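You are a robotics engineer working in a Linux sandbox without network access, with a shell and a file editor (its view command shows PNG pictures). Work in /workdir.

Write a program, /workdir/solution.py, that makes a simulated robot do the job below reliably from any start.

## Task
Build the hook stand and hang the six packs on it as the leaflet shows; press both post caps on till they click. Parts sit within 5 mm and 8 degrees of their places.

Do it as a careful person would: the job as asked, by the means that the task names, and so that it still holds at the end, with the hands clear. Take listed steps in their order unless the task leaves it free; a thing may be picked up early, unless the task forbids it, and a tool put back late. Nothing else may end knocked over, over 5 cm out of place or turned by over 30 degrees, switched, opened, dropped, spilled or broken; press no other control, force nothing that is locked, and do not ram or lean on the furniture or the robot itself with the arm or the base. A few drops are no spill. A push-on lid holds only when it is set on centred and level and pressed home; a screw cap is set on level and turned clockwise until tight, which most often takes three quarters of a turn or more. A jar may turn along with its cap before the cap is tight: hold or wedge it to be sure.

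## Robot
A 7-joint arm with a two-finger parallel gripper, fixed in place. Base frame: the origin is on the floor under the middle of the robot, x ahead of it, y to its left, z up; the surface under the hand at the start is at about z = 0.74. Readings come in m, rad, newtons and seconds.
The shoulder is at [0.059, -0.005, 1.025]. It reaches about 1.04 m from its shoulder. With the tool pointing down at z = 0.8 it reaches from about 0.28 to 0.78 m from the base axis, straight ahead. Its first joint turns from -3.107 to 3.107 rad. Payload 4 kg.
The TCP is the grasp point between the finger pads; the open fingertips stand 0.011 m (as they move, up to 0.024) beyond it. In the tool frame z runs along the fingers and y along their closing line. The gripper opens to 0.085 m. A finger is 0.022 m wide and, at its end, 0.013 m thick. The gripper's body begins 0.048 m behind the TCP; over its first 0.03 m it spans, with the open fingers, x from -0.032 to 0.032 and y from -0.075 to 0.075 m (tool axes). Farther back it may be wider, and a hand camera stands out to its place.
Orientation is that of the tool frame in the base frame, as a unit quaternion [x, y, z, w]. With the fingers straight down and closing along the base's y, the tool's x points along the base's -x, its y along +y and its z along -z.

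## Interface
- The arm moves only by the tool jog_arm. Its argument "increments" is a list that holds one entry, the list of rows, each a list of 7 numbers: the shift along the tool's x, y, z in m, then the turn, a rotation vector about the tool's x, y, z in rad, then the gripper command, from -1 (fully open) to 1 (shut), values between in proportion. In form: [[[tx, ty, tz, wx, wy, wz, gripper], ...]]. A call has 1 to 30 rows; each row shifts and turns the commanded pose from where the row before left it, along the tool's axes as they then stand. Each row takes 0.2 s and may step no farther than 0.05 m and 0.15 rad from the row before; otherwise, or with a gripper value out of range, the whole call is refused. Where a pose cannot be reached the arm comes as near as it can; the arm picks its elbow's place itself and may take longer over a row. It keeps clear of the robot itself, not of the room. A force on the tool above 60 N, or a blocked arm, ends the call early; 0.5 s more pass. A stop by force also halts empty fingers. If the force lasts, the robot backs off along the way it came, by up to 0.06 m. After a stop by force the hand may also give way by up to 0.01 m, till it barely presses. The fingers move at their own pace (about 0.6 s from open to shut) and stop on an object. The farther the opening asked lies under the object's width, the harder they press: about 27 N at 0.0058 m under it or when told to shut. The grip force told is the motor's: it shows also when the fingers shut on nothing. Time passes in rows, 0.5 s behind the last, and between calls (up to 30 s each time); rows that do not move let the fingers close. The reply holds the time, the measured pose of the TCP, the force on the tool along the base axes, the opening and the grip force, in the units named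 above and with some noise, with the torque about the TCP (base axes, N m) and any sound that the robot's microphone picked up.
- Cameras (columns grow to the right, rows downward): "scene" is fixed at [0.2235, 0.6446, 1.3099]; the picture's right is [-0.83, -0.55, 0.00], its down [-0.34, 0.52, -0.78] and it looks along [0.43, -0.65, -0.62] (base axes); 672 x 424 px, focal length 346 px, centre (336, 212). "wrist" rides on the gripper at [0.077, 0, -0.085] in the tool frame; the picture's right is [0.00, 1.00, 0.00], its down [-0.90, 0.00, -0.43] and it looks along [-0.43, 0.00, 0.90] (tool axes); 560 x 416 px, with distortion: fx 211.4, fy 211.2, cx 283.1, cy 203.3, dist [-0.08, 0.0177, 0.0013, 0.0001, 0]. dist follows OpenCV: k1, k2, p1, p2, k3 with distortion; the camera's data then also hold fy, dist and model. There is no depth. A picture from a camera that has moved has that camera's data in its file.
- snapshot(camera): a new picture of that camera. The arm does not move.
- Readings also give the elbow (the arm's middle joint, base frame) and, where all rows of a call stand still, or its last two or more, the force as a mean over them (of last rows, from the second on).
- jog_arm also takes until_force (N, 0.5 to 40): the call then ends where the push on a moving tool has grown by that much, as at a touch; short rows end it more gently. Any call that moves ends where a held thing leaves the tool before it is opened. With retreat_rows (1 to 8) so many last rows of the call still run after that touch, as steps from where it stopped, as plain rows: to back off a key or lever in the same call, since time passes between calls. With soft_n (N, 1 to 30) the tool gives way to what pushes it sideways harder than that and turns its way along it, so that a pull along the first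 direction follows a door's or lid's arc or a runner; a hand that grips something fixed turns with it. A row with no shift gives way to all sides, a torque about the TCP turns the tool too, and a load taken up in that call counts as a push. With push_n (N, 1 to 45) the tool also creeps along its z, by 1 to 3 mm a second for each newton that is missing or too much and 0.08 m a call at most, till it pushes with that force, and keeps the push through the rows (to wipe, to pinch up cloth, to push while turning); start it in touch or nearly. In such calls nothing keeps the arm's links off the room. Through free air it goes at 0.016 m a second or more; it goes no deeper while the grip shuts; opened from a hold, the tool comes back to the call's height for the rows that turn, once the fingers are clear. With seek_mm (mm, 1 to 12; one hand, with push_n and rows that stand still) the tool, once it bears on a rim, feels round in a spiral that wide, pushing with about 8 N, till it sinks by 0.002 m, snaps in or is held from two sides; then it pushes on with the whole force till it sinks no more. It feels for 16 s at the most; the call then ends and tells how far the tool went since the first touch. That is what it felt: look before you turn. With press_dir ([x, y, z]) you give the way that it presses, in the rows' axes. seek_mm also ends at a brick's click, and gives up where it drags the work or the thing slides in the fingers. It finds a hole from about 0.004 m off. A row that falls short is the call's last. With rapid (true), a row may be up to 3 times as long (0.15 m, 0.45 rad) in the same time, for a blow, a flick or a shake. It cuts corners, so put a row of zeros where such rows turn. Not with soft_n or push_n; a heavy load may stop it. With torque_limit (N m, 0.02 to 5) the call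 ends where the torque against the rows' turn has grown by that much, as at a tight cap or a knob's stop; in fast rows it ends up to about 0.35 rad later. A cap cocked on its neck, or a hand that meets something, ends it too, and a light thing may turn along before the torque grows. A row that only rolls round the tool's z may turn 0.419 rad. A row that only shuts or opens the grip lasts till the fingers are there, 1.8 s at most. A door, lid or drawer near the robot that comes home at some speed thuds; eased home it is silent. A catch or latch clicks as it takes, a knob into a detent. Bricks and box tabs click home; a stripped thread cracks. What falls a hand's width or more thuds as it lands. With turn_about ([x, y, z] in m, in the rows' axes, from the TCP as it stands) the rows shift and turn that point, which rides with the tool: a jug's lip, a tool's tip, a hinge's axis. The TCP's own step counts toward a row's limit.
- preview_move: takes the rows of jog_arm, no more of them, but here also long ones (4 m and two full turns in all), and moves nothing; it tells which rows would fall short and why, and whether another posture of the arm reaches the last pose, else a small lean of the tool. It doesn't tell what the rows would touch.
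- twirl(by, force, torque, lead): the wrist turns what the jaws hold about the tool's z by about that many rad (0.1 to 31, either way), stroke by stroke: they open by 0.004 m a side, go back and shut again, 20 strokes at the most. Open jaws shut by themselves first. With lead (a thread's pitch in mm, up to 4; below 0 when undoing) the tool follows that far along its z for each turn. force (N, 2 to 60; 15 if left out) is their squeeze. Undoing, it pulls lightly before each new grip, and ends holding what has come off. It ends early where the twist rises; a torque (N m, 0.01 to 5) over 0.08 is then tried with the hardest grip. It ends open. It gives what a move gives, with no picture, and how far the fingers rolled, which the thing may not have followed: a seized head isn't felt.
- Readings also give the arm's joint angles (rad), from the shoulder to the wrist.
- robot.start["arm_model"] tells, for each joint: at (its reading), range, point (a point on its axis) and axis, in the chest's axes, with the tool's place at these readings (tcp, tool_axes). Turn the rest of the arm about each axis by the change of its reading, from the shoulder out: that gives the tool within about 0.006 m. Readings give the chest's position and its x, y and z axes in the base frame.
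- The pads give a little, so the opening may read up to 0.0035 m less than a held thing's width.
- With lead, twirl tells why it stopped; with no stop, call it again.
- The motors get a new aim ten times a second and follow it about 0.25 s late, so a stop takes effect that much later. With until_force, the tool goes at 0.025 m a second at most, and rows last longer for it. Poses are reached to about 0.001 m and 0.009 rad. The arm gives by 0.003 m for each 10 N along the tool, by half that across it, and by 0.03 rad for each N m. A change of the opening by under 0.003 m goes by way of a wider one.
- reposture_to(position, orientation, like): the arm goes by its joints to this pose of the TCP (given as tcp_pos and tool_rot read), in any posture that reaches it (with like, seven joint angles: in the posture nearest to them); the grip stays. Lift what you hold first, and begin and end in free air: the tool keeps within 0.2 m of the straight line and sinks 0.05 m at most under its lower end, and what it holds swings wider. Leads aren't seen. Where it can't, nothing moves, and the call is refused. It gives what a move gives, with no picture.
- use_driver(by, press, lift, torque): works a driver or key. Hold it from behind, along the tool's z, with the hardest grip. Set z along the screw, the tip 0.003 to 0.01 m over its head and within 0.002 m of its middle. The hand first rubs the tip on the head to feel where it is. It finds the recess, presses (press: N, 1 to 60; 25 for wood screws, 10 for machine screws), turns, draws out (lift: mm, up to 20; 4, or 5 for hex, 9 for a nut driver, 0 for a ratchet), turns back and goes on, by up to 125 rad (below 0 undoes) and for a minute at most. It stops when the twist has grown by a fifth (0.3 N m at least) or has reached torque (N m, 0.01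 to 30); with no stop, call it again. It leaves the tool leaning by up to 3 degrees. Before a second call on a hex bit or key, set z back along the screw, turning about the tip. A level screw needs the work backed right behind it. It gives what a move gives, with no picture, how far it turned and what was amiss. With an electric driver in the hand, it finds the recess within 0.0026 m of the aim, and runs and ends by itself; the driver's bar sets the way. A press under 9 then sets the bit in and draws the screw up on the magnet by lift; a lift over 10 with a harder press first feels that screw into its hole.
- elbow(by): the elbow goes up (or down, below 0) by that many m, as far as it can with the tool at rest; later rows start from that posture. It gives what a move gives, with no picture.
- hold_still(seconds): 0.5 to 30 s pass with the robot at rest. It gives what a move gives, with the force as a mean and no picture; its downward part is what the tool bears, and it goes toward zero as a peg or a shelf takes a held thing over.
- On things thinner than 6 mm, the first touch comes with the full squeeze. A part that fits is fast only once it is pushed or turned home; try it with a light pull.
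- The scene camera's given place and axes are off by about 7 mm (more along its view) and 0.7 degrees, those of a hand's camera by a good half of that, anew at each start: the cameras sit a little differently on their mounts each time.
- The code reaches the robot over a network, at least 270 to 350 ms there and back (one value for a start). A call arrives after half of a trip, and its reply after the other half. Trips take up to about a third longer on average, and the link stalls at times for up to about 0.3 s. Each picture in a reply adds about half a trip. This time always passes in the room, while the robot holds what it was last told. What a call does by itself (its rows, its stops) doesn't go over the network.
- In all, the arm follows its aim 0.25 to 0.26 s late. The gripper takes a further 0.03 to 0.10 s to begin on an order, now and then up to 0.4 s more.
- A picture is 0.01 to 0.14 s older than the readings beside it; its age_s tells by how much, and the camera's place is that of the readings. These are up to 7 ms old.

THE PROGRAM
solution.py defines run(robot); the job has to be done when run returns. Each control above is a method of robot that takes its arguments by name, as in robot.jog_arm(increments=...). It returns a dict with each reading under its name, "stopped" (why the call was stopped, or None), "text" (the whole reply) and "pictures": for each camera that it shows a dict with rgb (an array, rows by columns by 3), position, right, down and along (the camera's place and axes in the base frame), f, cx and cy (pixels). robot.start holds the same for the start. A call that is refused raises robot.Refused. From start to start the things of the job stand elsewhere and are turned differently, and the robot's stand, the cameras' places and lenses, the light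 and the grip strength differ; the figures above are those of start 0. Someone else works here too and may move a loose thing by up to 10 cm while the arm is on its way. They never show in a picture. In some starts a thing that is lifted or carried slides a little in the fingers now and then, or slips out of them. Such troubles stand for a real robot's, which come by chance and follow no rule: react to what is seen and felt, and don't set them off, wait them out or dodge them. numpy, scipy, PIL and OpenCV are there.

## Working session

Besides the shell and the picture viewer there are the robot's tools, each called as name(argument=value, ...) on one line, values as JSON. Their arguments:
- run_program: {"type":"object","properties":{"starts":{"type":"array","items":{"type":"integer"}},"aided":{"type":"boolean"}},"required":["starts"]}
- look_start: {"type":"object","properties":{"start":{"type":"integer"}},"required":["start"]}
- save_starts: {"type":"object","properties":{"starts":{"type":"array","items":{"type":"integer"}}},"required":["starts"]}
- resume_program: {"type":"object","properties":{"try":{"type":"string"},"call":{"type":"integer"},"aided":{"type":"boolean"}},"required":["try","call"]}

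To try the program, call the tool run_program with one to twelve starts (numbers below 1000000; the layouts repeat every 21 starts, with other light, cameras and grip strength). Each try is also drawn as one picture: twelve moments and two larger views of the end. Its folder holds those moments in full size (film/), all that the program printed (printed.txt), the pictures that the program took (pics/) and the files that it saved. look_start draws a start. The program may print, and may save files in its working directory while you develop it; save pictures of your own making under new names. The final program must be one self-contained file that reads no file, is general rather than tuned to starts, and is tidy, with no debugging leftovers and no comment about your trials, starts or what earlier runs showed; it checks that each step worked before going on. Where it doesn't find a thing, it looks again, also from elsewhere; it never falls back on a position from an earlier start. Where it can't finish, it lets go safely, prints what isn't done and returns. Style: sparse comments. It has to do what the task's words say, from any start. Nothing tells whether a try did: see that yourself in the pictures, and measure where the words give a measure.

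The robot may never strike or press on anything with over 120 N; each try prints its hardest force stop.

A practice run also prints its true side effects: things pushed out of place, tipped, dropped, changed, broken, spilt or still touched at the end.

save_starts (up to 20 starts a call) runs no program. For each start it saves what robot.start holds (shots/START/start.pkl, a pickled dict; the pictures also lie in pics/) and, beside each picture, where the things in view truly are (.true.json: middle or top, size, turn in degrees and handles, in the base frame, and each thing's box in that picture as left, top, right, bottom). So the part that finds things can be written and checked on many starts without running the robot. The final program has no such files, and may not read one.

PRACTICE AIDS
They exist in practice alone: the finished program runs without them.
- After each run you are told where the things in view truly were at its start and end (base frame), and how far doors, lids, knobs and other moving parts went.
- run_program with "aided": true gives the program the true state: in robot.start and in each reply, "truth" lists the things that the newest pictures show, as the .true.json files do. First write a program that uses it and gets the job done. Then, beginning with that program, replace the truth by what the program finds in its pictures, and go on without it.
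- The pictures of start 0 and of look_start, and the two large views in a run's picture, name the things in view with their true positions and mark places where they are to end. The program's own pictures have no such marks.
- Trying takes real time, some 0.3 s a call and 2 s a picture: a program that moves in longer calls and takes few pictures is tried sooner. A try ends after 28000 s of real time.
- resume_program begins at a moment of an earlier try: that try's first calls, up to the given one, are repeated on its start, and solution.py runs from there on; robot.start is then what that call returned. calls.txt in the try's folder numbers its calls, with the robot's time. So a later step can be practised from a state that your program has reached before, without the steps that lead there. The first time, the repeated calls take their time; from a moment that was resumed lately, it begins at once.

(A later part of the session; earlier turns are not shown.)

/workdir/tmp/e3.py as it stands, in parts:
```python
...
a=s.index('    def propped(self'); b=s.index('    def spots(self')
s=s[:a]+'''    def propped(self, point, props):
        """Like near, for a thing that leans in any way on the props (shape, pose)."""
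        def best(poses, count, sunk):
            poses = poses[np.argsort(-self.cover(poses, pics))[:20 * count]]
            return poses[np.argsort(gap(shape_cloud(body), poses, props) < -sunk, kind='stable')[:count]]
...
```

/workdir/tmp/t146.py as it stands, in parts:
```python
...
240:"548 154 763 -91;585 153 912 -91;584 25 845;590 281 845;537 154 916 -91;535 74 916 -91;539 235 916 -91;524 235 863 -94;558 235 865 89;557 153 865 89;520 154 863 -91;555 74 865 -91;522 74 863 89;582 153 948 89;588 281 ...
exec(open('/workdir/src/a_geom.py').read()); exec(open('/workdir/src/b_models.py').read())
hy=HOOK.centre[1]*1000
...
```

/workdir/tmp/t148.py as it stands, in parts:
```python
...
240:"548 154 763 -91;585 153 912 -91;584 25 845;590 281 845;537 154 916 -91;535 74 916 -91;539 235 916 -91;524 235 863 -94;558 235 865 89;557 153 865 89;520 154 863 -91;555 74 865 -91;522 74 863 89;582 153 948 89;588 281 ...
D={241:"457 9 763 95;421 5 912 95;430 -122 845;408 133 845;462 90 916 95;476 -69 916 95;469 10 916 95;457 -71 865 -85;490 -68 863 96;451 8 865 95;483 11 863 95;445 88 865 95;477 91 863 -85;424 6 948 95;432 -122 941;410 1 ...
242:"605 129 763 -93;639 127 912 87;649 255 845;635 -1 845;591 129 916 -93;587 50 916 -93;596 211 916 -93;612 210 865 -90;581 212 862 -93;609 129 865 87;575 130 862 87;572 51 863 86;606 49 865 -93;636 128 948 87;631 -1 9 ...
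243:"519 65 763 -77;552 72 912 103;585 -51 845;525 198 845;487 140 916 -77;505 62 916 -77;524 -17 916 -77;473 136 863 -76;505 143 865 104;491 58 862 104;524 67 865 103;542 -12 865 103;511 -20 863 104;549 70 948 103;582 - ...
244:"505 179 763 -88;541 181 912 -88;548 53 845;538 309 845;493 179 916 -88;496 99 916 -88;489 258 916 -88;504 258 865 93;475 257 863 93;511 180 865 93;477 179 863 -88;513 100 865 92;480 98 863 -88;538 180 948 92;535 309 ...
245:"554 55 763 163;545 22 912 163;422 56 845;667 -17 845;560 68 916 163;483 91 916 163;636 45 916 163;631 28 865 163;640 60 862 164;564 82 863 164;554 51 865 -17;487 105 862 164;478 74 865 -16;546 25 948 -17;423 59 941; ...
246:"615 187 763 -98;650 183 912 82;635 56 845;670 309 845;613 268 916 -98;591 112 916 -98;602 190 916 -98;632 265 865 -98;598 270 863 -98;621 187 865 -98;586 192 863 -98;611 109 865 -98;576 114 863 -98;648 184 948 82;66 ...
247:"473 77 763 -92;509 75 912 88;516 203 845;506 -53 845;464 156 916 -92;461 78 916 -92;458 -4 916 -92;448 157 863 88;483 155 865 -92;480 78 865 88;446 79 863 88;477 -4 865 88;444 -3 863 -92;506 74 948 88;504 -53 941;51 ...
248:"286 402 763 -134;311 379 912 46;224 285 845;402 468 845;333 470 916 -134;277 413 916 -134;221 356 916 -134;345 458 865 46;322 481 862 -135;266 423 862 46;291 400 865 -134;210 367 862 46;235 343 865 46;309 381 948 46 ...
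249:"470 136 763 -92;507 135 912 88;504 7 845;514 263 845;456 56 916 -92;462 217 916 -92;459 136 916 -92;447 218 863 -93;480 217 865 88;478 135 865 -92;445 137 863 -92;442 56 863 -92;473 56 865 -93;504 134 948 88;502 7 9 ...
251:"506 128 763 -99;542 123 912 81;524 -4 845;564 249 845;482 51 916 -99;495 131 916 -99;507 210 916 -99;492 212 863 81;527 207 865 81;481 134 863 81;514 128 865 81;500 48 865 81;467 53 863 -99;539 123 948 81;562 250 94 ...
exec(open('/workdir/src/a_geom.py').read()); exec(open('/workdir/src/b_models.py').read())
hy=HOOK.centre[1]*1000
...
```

run_program(starts=[241,242,243,244,245,246,247,248,249,251])

```text
start 241: the program ran to its end; ended at 1491 s after 688 calls; force stops 0; side effects: none; picture: runs/032_start241/film.png
truly, at the start (base frame, m): hook stand base middle [0.457, 0.009, 0.763], turned 95.0 degrees; notched bar middle [0.535, -0.195, 0.763], turned 0.0 degrees; stand post middle [0.575, -0.327, 0.845], turned -90.0 degrees; stand post middle [0.655, -0.327, 0.845], turned -90.0 degrees; display hook middle [0.434, 0.268, 0.761], turned -68.0 degrees; rim block pack middle [0.531, 0.374, 0.797], turned -97.0 degrees; rim block pack middle [0.646, 0.158, 0.789], turned 70.0 degrees; display hook middle [0.58, 0.319, 0.766], turned -1.0 degrees; drain powder pack middle [0.637, 0.02, 0.789], turned 113.0 degrees; drain powder pack middle [0.337, 0.302, 0.789], turned 96.0 degrees; display hook middle [0.739, 0.313, 0.758], turned -5.0 degrees; camphor tablet pack middle [0.56, 0.23, 0.797], turned 126.0 degrees; camphor tablet pack middle [0.356, 0.502, 0.789], turned -72.0 degrees; header sign middle [0.535, -0.26, 0.801], turned 0.0 degrees; post cap middle [0.651, -0.09, 0.75], turned -172.0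 degrees; post cap middle [0.47, -0.401, 0.75], turned -148.0 degrees
truly, at the end (base frame, m): hook stand base middle [0.457, 0.009, 0.763], turned 95.0 degrees; notched bar middle [0.421, 0.005, 0.912], turned 95.0 degrees; stand post middle [0.43, -0.122, 0.845], turned -128.0 degrees; stand post middle [0.408, 0.133, 0.845], turned -41.0 degrees; display hook middle [0.462, 0.09, 0.916], turned 95.0 degrees; rim block pack middle [0.457, -0.071, 0.865], turned -85.0 degrees; rim block pack middle [0.49, -0.068, 0.863], turned 96.0 degrees; display hook middle [0.476, -0.069, 0.916], turned 95.0 degrees; drain powder pack middle [0.451, 0.008, 0.865], turned 95.0 degrees; drain powder pack middle [0.483, 0.011, 0.863], turned 95.0 degrees; display hook middle [0.469, 0.01, 0.916], turned 95.0 degrees; camphor tablet pack middle [0.445, 0.088, 0.865], turned 95.0 degrees; camphor tablet pack middle [0.477, 0.091, 0.863], turned -85.0 degrees; header sign middle [0.424, 0.006, 0.948], turned 95.0 degrees; post cap middle [0.432, -0.122, 0.941], turned -173.0 degrees; post cap middle [0.41, 0.133, 0.941], turned -60.0 degrees

start 242: the program ran to its end; ended at 2159 s after 992 calls; force stops 0; side effects: none; picture: runs/032_start242/film.png
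truly, at the start (base frame, m): hook stand base middle [0.605, 0.129, 0.763], turned -93.0 degrees; notched bar middle [0.559, -0.1, 0.763], turned -4.0 degrees; stand post middle [0.589, -0.235, 0.845], turned -94.0 degrees; stand post middle [0.669, -0.241, 0.845], turned -94.0 degrees; display hook middle [0.748, 0.54, 0.758], turned 75.0 degrees; rim block pack middle [0.466, 0.197, 0.789], turned -109.0 degrees; rim block pack middle [0.715, 0.346, 0.794], turned 3.0 degrees; drain powder pack middle [0.627, 0.396, 0.797], turned 110.0 degrees; drain powder pack middle [0.351, 0.436, 0.789], turned 96.0 degrees; display hook middle [0.591, 0.477, 0.766], turned 71.0 degrees; camphor tablet pack middle [0.724, 0.615, 0.789], turned 24.0 degrees; camphor tablet pack middle [0.409, 0.176, 0.789], turned 99.0 degrees; header sign middle [0.554, -0.165, 0.801], turned -4.0 degrees; post cap middle [0.378, 0.087, 0.75], turned 20.0 degrees; post cap middle [0.436, -0.322, 0.75], turned 16.0 degrees; pack board middle [0.535, 0.427, 0.764], turned -90.0 degrees
truly, at the end (base frame, m): hook stand base middle [0.605, 0.129, 0.763], turned -93.0 degrees; notched bar middle [0.639, 0.127, 0.912], turned 87.0 degrees; stand post middle [0.649, 0.255, 0.845], turned -5.0 degrees; stand post middle [0.635, -0.001, 0.845], turned -93.0 degrees; display hook middle [0.591, 0.129, 0.916], turned -93.0 degrees; rim block pack middle [0.612, 0.21, 0.865], turned -90.0 degrees; rim block pack middle [0.581, 0.212, 0.862], turned -93.0 degrees; display hook middle [0.587, 0.05, 0.916], turned -93.0 degrees; drain powder pack middle [0.609, 0.129, 0.865], turned 87.0 degrees; drain powder pack middle [0.575, 0.13, 0.862], turned 87.0 degrees; display hook middle [0.596, 0.211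, 0.916], turned -93.0 degrees; camphor tablet pack middle [0.572, 0.051, 0.863], turned 86.0 degrees; camphor tablet pack middle [0.606, 0.049, 0.865], turned -93.0 degrees; header sign middle [0.636, 0.128, 0.948], turned 87.0 degrees; post cap middle [0.631, -0.001, 0.941], turned -72.0 degrees; post cap middle [0.646, 0.255, 0.941], turned 76.0 degrees
Setback at 1091 s: the part left the fingers.
Setback at 1230 s: the part left the fingers.
Setback at 1911 s: the part left the fingers.

start 243: the program ran to its end; ended at 1427 s after 671 calls; force stops 0; side effects: none; picture: runs/032_start243/film.png
truly, at the start (base frame, m): hook stand base middle [0.519, 0.065, 0.763], turned -77.0 degrees; notched bar middle [0.435, -0.145, 0.763], turned 0.0 degrees; stand post middle [0.475, -0.277, 0.845], turned -90.0 degrees; stand post middle [0.555, -0.277, 0.845], turned -90.0 degrees; display hook middle [0.536, 0.471, 0.766], turned 122.0 degrees; rim block pack middle [0.358, 0.1, 0.789], turned 12.0 degrees; rim block pack middle [0.289, 0.535, 0.789], turned -177.0 degrees; display hook middle [0.249, 0.45, 0.758], turned -174.0 degrees; drain powder pack middle [0.275, 0.041, 0.789], turned 121.0 degrees; drain powder pack middle [0.329, 0.162, 0.789], turned 110.0 degrees; display hook middle [0.662, 0.384, 0.758], turned 72.0 degrees; camphor tablet pack middle [0.347, 0.444, 0.797], turned 86.0 degrees; camphor tablet pack middle [0.422, 0.317, 0.797], turned -157.0 degrees; header sign middle [0.435, -0.21, 0.801], turned 0.0 degrees; post cap middle [0.68, -0.217, 0.75], turned -158.0 degrees; post cap middle [0.295, -0.08, 0.75], turned -35.0 degrees
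truly, at the end (base frame, m): hook stand base middle [0.519, 0.065, 0.763], turned -77.0 degrees; notched bar middle [0.552, 0.072, 0.912], turned 103.0 degrees; stand post middle [0.585, -0.051, 0.845], turned -46.0 degrees; stand post middle [0.525, 0.198, 0.845], turned 14.0 degrees; display hook middle [0.487, 0.14, 0.916], turned -77.0 degrees; rim block pack middle [0.473, 0.136, 0.863], turned -76.0 degrees; rim block pack middle [0.505, 0.143, 0.865], turned 104.0 degrees; display hook middle [0.505, 0.062, 0.916], turned -77.0 degrees; drain powder pack middle [0.491, 0.058, 0.862], turned 104.0 degrees; drain powder pack middle [0.524, 0.067, 0.865], turned 103.0 degrees; display hook middle [0.524, -0.017, 0.916], turned -77.0 degrees; camphor tablet pack middle [0.542, -0.012, 0.865], turned 103.0 degrees; camphor tablet pack middle [0.511, -0.02, 0.863], turned 104.0 degrees; header sign middle [0.549, 0.07, 0.948], turned 103.0 degrees; post cap middle [0.582, -0.053, 0.941], turned -126.0 degrees; post cap middle [0.522, 0.196, 0.941], turned -47.0 degrees

start 244: the program ran to its end; ended at 1842 s after 837 calls; force stops 0; side effects: none; picture: runs/032_start244/film.png
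truly, at the start (base frame, m): hook stand base middle [0.505, 0.179, 0.763], turned -88.0 degrees; notched bar middle [0.463, -0.022, 0.763], turned 173.0 degrees; stand post middle [0.484, -0.179, 0.845], turned -90.0 degrees; stand post middle [0.564, -0.178, 0.845], turned -90.0 degrees; display hook middle [0.288, 0.296, 0.746], turned -77.0 degrees; rim block pack middle [0.42, 0.613, 0.793], turned 134.0 degrees; rim block pack middle [0.705, 0.425, 0.789], turned -158.0 degrees; display hook middle [0.502, 0.547, 0.766], turned -113.0 degrees; drain powder pack middle [0.251, 0.451, 0.789], turned 89.0 degrees; drain powder pack middle [0.696, 0.535, 0.789], turned -50.0 degrees; display hook middle [0.283, 0.191, 0.758], turned -99.0 degrees; camphor tablet pack middle [0.525, 0.476, 0.797], turned 119.0 degrees; camphor tablet pack middle [0.365, 0.088, 0.789], turned 114.0 degrees; header sign middle [0.444, -0.112, 0.801], turned 0.0 degrees; post cap middle [0.464, -0.255, 0.75], turned -147.0 degrees; post cap middle [0.364, -0.212, 0.758], turned -154.0 degrees
truly, at the end (base frame, m): hook stand base middle [0.505, 0.179, 0.763], turned -88.0 degrees; notched bar middle [0.541, 0.181, 0.912], turned -88.0 degrees; stand post middle [0.548, 0.053, 0.845], turned -43.0 degrees; stand post middle [0.538, 0.309, 0.845], turned -90.0 degrees; display hook middle [0.493, 0.179, 0.916], turned -88.0 degrees; rim block pack middle [0.504, 0.258, 0.865], turned 93.0 degrees; rim block pack middle [0.475, 0.257, 0.863], turned 93.0 degrees; display hook middle [0.496, 0.099, 0.916], turned -88.0 degrees; drain powder pack middle [0.511, 0.18, 0.865], turned 93.0 degrees; drain powder pack middle [0.477, 0.179, 0.863], turned -88.0 degrees; display hook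 middle [0.489, 0.258, 0.916], turned -88.0 degrees; camphor tablet pack middle [0.513, 0.1, 0.865], turned 92.0 degrees; camphor tablet pack middle [0.48, 0.098, 0.863], turned -88.0 degrees; header sign middle [0.538, 0.18, 0.948], turned 92.0 degrees; post cap middle [0.535, 0.309, 0.941], turned -49.0 degrees; post cap middle [0.546, 0.053, 0.941], turned -77.0 degrees
Setback at 649 s: the part left the fingers.
Setback at 881 s: the part left the fingers.

start 245: the program ran to its end; ended at 2559 s after 1121 calls; force stops 0; side effects: none; picture: runs/032_start245/film.png
truly, at the start (base frame, m): hook stand base middle [0.555, 0.056, 0.763], turned 164.0 degrees; notched bar middle [0.529, -0.358, 0.755], turned 169.0 degrees; stand post middle [0.588, -0.275, 0.845], turned -90.0 degrees; stand post middle [0.668, -0.275, 0.845], turned -90.0 degrees; display hook middle [0.566, 0.247, 0.75], turned 32.0 degrees; rim block pack middle [0.444, 0.383, 0.797], turned 83.0 degrees; rim block pack middle [0.529, 0.352, 0.797], turned 174.0 degrees; display hook middle [0.717, 0.374, 0.762], turned -58.0 degrees; drain powder pack middle [0.396, 0.551, 0.789], turned 168.0 degrees; drain powder pack middle [0.348, 0.393, 0.789], turned -2.0 degrees; display hook middle [0.455, 0.306, 0.762], turned 82.0 degrees; camphor tablet pack middle [0.749, 0.516, 0.75], turned -69.0 degrees; camphor tablet pack middle [0.355, 0.291, 0.789], turned 98.0 degrees; header sign middle [0.548, -0.208, 0.801], turned 0.0 degrees; post cap middle [0.359, -0.12, 0.75], turned 2.0 degrees; post cap middle [0.572, -0.165, 0.758], turned 72.0 degrees
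truly, at the end (base frame, m): hook stand base middle [0.554, 0.055, 0.763], turned 163.0 degrees; notched bar middle [0.545, 0.022, 0.912], turned 163.0 degrees; stand post middle [0.422, 0.056, 0.845], turned -16.0 degrees; stand post middle [0.667, -0.017, 0.845], turned -16.0 degrees; display hook middle [0.56, 0.068, 0.916], turned 163.0 degrees; rim block pack middle [0.631, 0.028, 0.865], turned 163.0 degrees; rim block pack middle [0.64, 0.06, 0.862], turned 164.0 degrees; display hook middle [0.483, 0.091, 0.916], turned 163.0 degrees; drain powder pack middle [0.564, 0.082, 0.863], turned 164.0 degrees; drain powder pack middle [0.554, 0.051, 0.865], turned -17.0 degrees; display hook middle [0.636, 0.045, 0.916], turned 163.0 degrees; camphor tablet pack middle [0.487, 0.105, 0.862], turned 164.0 degrees; camphor tablet pack middle [0.478, 0.074, 0.865], turned -16.0 degrees; header sign middle [0.546, 0.025, 0.948], turned -17.0 degrees; post cap middle [0.423, 0.059, 0.941], turned 1.0 degrees; post cap middle [0.669, -0.014, 0.941], turned 104.0 degrees
Setback at 199 s: the part left the fingers.
Setback at 275 s: the part left the fingers.
Setback at 599 s: the part has moved.
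Setback at 630 s: the part has moved.
Setback at 726 s: the part has moved.
Setback at 757 s: the part has moved.
Setback at 859 s: the part has moved.
Setback at 891 s: the part has moved.
Setback at 1223 s: the part left the fingers.

start 246: the program ran to its end; ended at 2147 s after 958 calls; force stops 0; side effects: none; picture: runs/032_start246/film.png
truly, at the start (base frame, m): hook stand base middle [0.615, 0.187, 0.763], turned -98.0 degrees; notched bar middle [0.385, -0.034, 0.763], turned 101.0 degrees; stand post middle [0.575, -0.177, 0.845], turned -90.0 degrees; stand post middle [0.655, -0.177, 0.845], turned -90.0 degrees; display hook middle [0.749, 0.467, 0.758], turned 173.0 degrees; rim block pack middle [0.543, 0.424, 0.797], turned -157.0 degrees; rim block pack middle [0.439, 0.637, 0.779], turned -25.0 degrees; display hook middle [0.777, 0.566, 0.758], turned 55.0 degrees; drain powder pack middle [0.477, 0.171, 0.789], turned 6.0 degrees; drain powder pack middle [0.319, 0.431, 0.75], turned 31.0 degrees; display hook middle [0.583, 0.545, 0.766], turned 105.0 degrees; camphor tablet pack middle [0.613, 0.394, 0.797], turned -67.0 degrees; camphor tablet pack middle [0.437, 0.26, 0.789], turned -93.0 degrees; header sign middle [0.535, -0.11, 0.801], turned 0.0 degrees; post cap middle [0.715, -0.128, 0.75], turned 146.0 degrees; post cap middle [0.531, -0.184, 0.758], turned -92.0 degrees
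truly, at the end (base frame, m): hook stand base middle [0.615, 0.187, 0.763], turned -98.0 degrees; notched bar middle [0.65, 0.183, 0.912], turned 82.0 degrees; stand post middle [0.635, 0.056, 0.845], turned -38.0 degrees; stand post middle [0.67, 0.309, 0.845], turned -14.0 degrees; display hook middle [0.613, 0.268, 0.916], turned -98.0 degrees; rim block pack middle [0.632, 0.265, 0.865], turned -98.0 degrees; rim block pack middle [0.598, 0.27, 0.863], turned -98.0 degrees; display hook middle [0.591, 0.112, 0.916], turned -98.0 degrees; drain powder pack middle [0.621, 0.187, 0.865], turned -98.0 degrees; drain powder pack middle [0.586, 0.192, 0.863], turned -98.0 degrees; display hook middle [0.602, 0.19, 0.916], turned -98.0 degrees; camphor tablet pack middle [0.611, 0.109, 0.865], turned -98.0 degrees; camphor tablet pack middle [0.576, 0.114, 0.863], turned -98.0 degrees; header sign middle [0.648, 0.184, 0.948], turned 82.0 degrees; post cap middle [0.667, 0.31, 0.941], turned -170.0 degrees; post cap middle [0.632, 0.057, 0.941], turned -68.0 degrees
Setback at 718 s: the part cannot be put there as it is held.
Setback at 1204 s: the part left the fingers.
Setback at 1391 s: the part left the fingers.
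Setback at 1616 s: the part has moved.

start 247: the program ran to its end; ended at 1732 s after 768 calls; force stops 0; side effects: none; picture: runs/032_start247/film.png
truly, at the start (base frame, m): hook stand base middle [0.473, 0.077, 0.763], turned -92.0 degrees; notched bar middle [0.433, -0.146, 0.763], turned -3.0 degrees; stand post middle [0.466, -0.28, 0.845], turned -93.0 degrees; stand post middle [0.546, -0.284, 0.845], turned -93.0 degrees; display hook middle [0.488, 0.459, 0.765], turned 180.0 degrees; rim block pack middle [0.324, 0.058, 0.789], turned 170.0 degrees; rim block pack middle [0.439, 0.453, 0.797], turned -82.0 degrees; display hook middle [0.61, 0.43, 0.758], turned -1.0 degrees; drain powder pack middle [0.258, 0.41, 0.789], turned 87.0 degrees; drain powder pack middle [0.285, 0.595, 0.789], turned 176.0 degrees; display hook middle [0.619, 0.217, 0.746], turned 93.0 degrees; camphor tablet pack middle [0.346, 0.195, 0.789], turned 25.0 degrees; camphor tablet pack middle [0.34, 0.116, 0.789], turned 132.0 degrees; header sign middle [0.429, -0.211, 0.801], turned -3.0 degrees; post cap middle [0.717, -0.265, 0.75], turned -20.0 degrees; post cap middle [0.294, -0.055, 0.75], turned -143.0 degrees
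truly, at the end (base frame, m): hook stand base middle [0.473, 0.077, 0.763], turned -92.0 degrees; notched bar middle [0.509, 0.075, 0.912], turned 88.0 degrees; stand post middle [0.516, 0.203, 0.845], turned 15.0 degrees; stand post middle [0.506, -0.053, 0.845], turned -76.0 degrees; display hook middle [0.464, 0.156, 0.916], turned -92.0 degrees; rim block pack middle [0.448, 0.157, 0.863], turned 88.0 degrees; rim block pack middle [0.483, 0.155, 0.865], turned -92.0 degrees; display hook middle [0.461, 0.078, 0.916], turned -92.0 degrees; drain powder pack middle [0.48, 0.078, 0.865], turned 88.0 degrees; drain powder pack middle [0.446, 0.079, 0.863], turned 88.0 degrees; display hook middle [0.458, -0.004, 0.916], turned -92.0 degrees; camphor tablet pack middle [0.477, -0.004, 0.865], turned 88.0 degrees; camphor tablet pack middle [0.444, -0.003, 0.863], turned -92.0 degrees; header sign middle [0.506, 0.074, 0.948], turned 88.0 degrees; post cap middle [0.504, -0.053, 0.941], turned 26.0 degrees; post cap middle [0.514, 0.203, 0.941], turned -171.0 degrees
Setback at 537 s: the fingers did not get hold of the part.

start 248: the program ran to its end; ended at 2234 s after 970 calls; force stops 0; side effects: none; picture: runs/032_start248/film.png
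truly, at the start (base frame, m): hook stand base middle [0.286, 0.402, 0.763], turned -134.0 degrees; notched bar middle [0.516, 0.24, 0.763], turned 45.0 degrees; stand post middle [0.638, 0.175, 0.845], turned -45.0 degrees; stand post middle [0.694, 0.232, 0.845], turned -45.0 degrees; display hook middle [0.112, 0.694, 0.766], turned 108.0 degrees; rim block pack middle [0.158, 0.616, 0.797], turned 98.0 degrees; rim block pack middle [0.306, 0.744, 0.781], turned 128.0 degrees; display hook middle [-0.011, 0.642, 0.758], turned 137.0 degrees; drain powder pack middle [0.213, 0.483, 0.789], turned -149.0 degrees; drain powder pack middle [0.213, 0.664, 0.797], turned -128.0 degrees; display hook middle [0.172, 0.572, 0.755], turned -93.0 degrees; camphor tablet pack middle [0.032, 0.457, 0.789], turned 171.0 degrees; camphor tablet pack middle [0.367, 0.313, 0.789], turned -106.0 degrees; header sign middle [0.562, 0.194, 0.801], turned 45.0 degrees; post cap middle [0.348, 0.176, 0.75], turned 131.0 degrees; post cap middle [0.778, 0.256, 0.75], turned -172.0 degrees
truly, at the end (base frame, m): hook stand base middle [0.286, 0.402, 0.763], turned -134.0 degrees; notched bar middle [0.311, 0.379, 0.912], turned 46.0 degrees; stand post middle [0.224, 0.285, 0.845], turned -74.0 degrees; stand post middle [0.402, 0.468, 0.845], turned 16.0 degrees; display hook middle [0.333, 0.47, 0.916], turned -134.0 degrees; rim block pack middle [0.345, 0.458, 0.865], turned 46.0 degrees; rim block pack middle [0.322, 0.481, 0.862], turned -135.0 degrees; display hook middle [0.277, 0.413, 0.916], turned -134.0 degrees; drain powder pack middle [0.266, 0.423, 0.862], turned 46.0 degrees; drain powder pack middle [0.291, 0.4, 0.865], turned -134.0 degrees; display hook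 middle [0.221, 0.356, 0.916], turned -134.0 degrees; camphor tablet pack middle [0.21, 0.367, 0.862], turned 46.0 degrees; camphor tablet pack middle [0.235, 0.343, 0.865], turned 46.0 degrees; header sign middle [0.309, 0.381, 0.948], turned 46.0 degrees; post cap middle [0.221, 0.288, 0.941], turned -180.0 degrees; post cap middle [0.4, 0.471, 0.941], turned -138.0 degrees

start 249: the program ran to its end; ended at 1700 s after 792 calls; force stops 0; side effects: none; picture: runs/032_start249/film.png
truly, at the start (base frame, m): hook stand base middle [0.47, 0.136, 0.763], turned -92.0 degrees; notched bar middle [0.49, -0.049, 0.755], turned 0.0 degrees; stand post middle [0.475, -0.227, 0.845], turned -90.0 degrees; stand post middle [0.555, -0.227, 0.845], turned -90.0 degrees; display hook middle [0.398, 0.524, 0.752], turned 59.0 degrees; rim block pack middle [0.727, 0.509, 0.789], turned -92.0 degrees; rim block pack middle [0.244, 0.336, 0.793], turned -22.0 degrees; display hook middle [0.386, 0.352, 0.773], turned -49.0 degrees; drain powder pack middle [0.529, 0.393, 0.797], turned -3.0 degrees; drain powder pack middle [0.342, 0.196, 0.789], turned 50.0 degrees; display hook middle [0.603, 0.164, 0.758], turned 1.0 degrees; camphor tablet pack middle [0.309, 0.606, 0.756], turned -30.0 degrees; camphor tablet pack middle [0.274, 0.239, 0.789], turned 143.0 degrees; header sign middle [0.435, -0.16, 0.801], turned 0.0 degrees; post cap middle [0.265, 0.054, 0.75], turned 77.0 degrees; post cap middle [0.483, -0.124, 0.758], turned 122.0 degrees
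truly, at the end (base frame, m): hook stand base middle [0.47, 0.136, 0.763], turned -92.0 degrees; notched bar middle [0.507, 0.135, 0.912], turned 88.0 degrees; stand post middle [0.504, 0.007, 0.845], turned -78.0 degrees; stand post middle [0.514, 0.263, 0.845], turned -47.0 degrees; display hook middle [0.456, 0.056, 0.916], turned -92.0 degrees; rim block pack middle [0.447, 0.218, 0.863], turned -93.0 degrees; rim block pack middle [0.48, 0.217, 0.865], turned 88.0 degrees; display hook middle [0.462, 0.217, 0.916], turned -92.0 degrees; drain powder pack middle [0.478, 0.135, 0.865], turned -92.0 degrees; drain powder pack middle [0.445, 0.137, 0.863], turned -92.0 degrees; display hook middle [0.459, 0.136, 0.916], turned -92.0 degrees; camphor tablet pack middle [0.442, 0.056, 0.863], turned -92.0 degrees; camphor tablet pack middle [0.473, 0.056, 0.865], turned -93.0 degrees; header sign middle [0.504, 0.134, 0.948], turned 88.0 degrees; post cap middle [0.502, 0.007, 0.941], turned -1.0 degrees; post cap middle [0.512, 0.263, 0.941], turned 160.0 degrees

start 251: the program ran to its end; ended at 1942 s after 847 calls; force stops 0; side effects: none; picture: runs/032_start251/film.png
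truly, at the start (base frame, m): hook stand base middle [0.506, 0.128, 0.763], turned -99.0 degrees; notched bar middle [0.43, -0.098, 0.763], turned -3.0 degrees; stand post middle [0.463, -0.232, 0.845], turned -93.0 degrees; stand post middle [0.543, -0.236, 0.845], turned -93.0 degrees; display hook middle [0.309, 0.342, 0.772], turned -179.0 degrees; rim block pack middle [0.256, 0.442, 0.794], turned -180.0 degrees; rim block pack middle [0.449, 0.385, 0.797], turned 70.0 degrees; display hook middle [0.626, 0.451, 0.758], turned -6.0 degrees; drain powder pack middle [0.336, 0.129, 0.789], turned 49.0 degrees; drain powder pack middle [0.261, 0.261, 0.789], turned 122.0 degrees; display hook middle [0.488, 0.46, 0.766], turned 86.0 degrees; camphor tablet pack middle [0.296, 0.609, 0.789], turned 110.0 degrees; camphor tablet pack middle [0.334, 0.252, 0.789], turned 25.0 degrees; header sign middle [0.426, -0.163, 0.801], turned -3.0 degrees; post cap middle [0.622, -0.182, 0.75], turned 11.0 degrees; post cap middle [0.6, -0.271, 0.751], turned 99.0 degrees
truly, at the end (base frame, m): hook stand base middle [0.506, 0.128, 0.763], turned -99.0 degrees; notched bar middle [0.542, 0.123, 0.912], turned 81.0 degrees; stand post middle [0.524, -0.004, 0.845], turned -76.0 degrees; stand post middle [0.564, 0.249, 0.845], turned -84.0 degrees; display hook middle [0.482, 0.051, 0.916], turned -99.0 degrees; rim block pack middle [0.492, 0.212, 0.863], turned 81.0 degrees; rim block pack middle [0.527, 0.207, 0.865], turned 81.0 degrees; display hook middle [0.495, 0.131, 0.916], turned -99.0 degrees; drain powder pack middle [0.481, 0.134, 0.863], turned 81.0 degrees; drain powder pack middle [0.514, 0.128, 0.865], turned 81.0 degrees; display hook middle [0.507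, 0.21, 0.916], turned -99.0 degrees; camphor tablet pack middle [0.5, 0.048, 0.865], turned 81.0 degrees; camphor tablet pack middle [0.467, 0.053, 0.863], turned -99.0 degrees; header sign middle [0.539, 0.123, 0.948], turned 81.0 degrees; post cap middle [0.562, 0.25, 0.941], turned 91.0 degrees; post cap middle [0.522, -0.003, 0.941], turned -77.0 degrees
Setback at 506 s: the part left the fingers.
```

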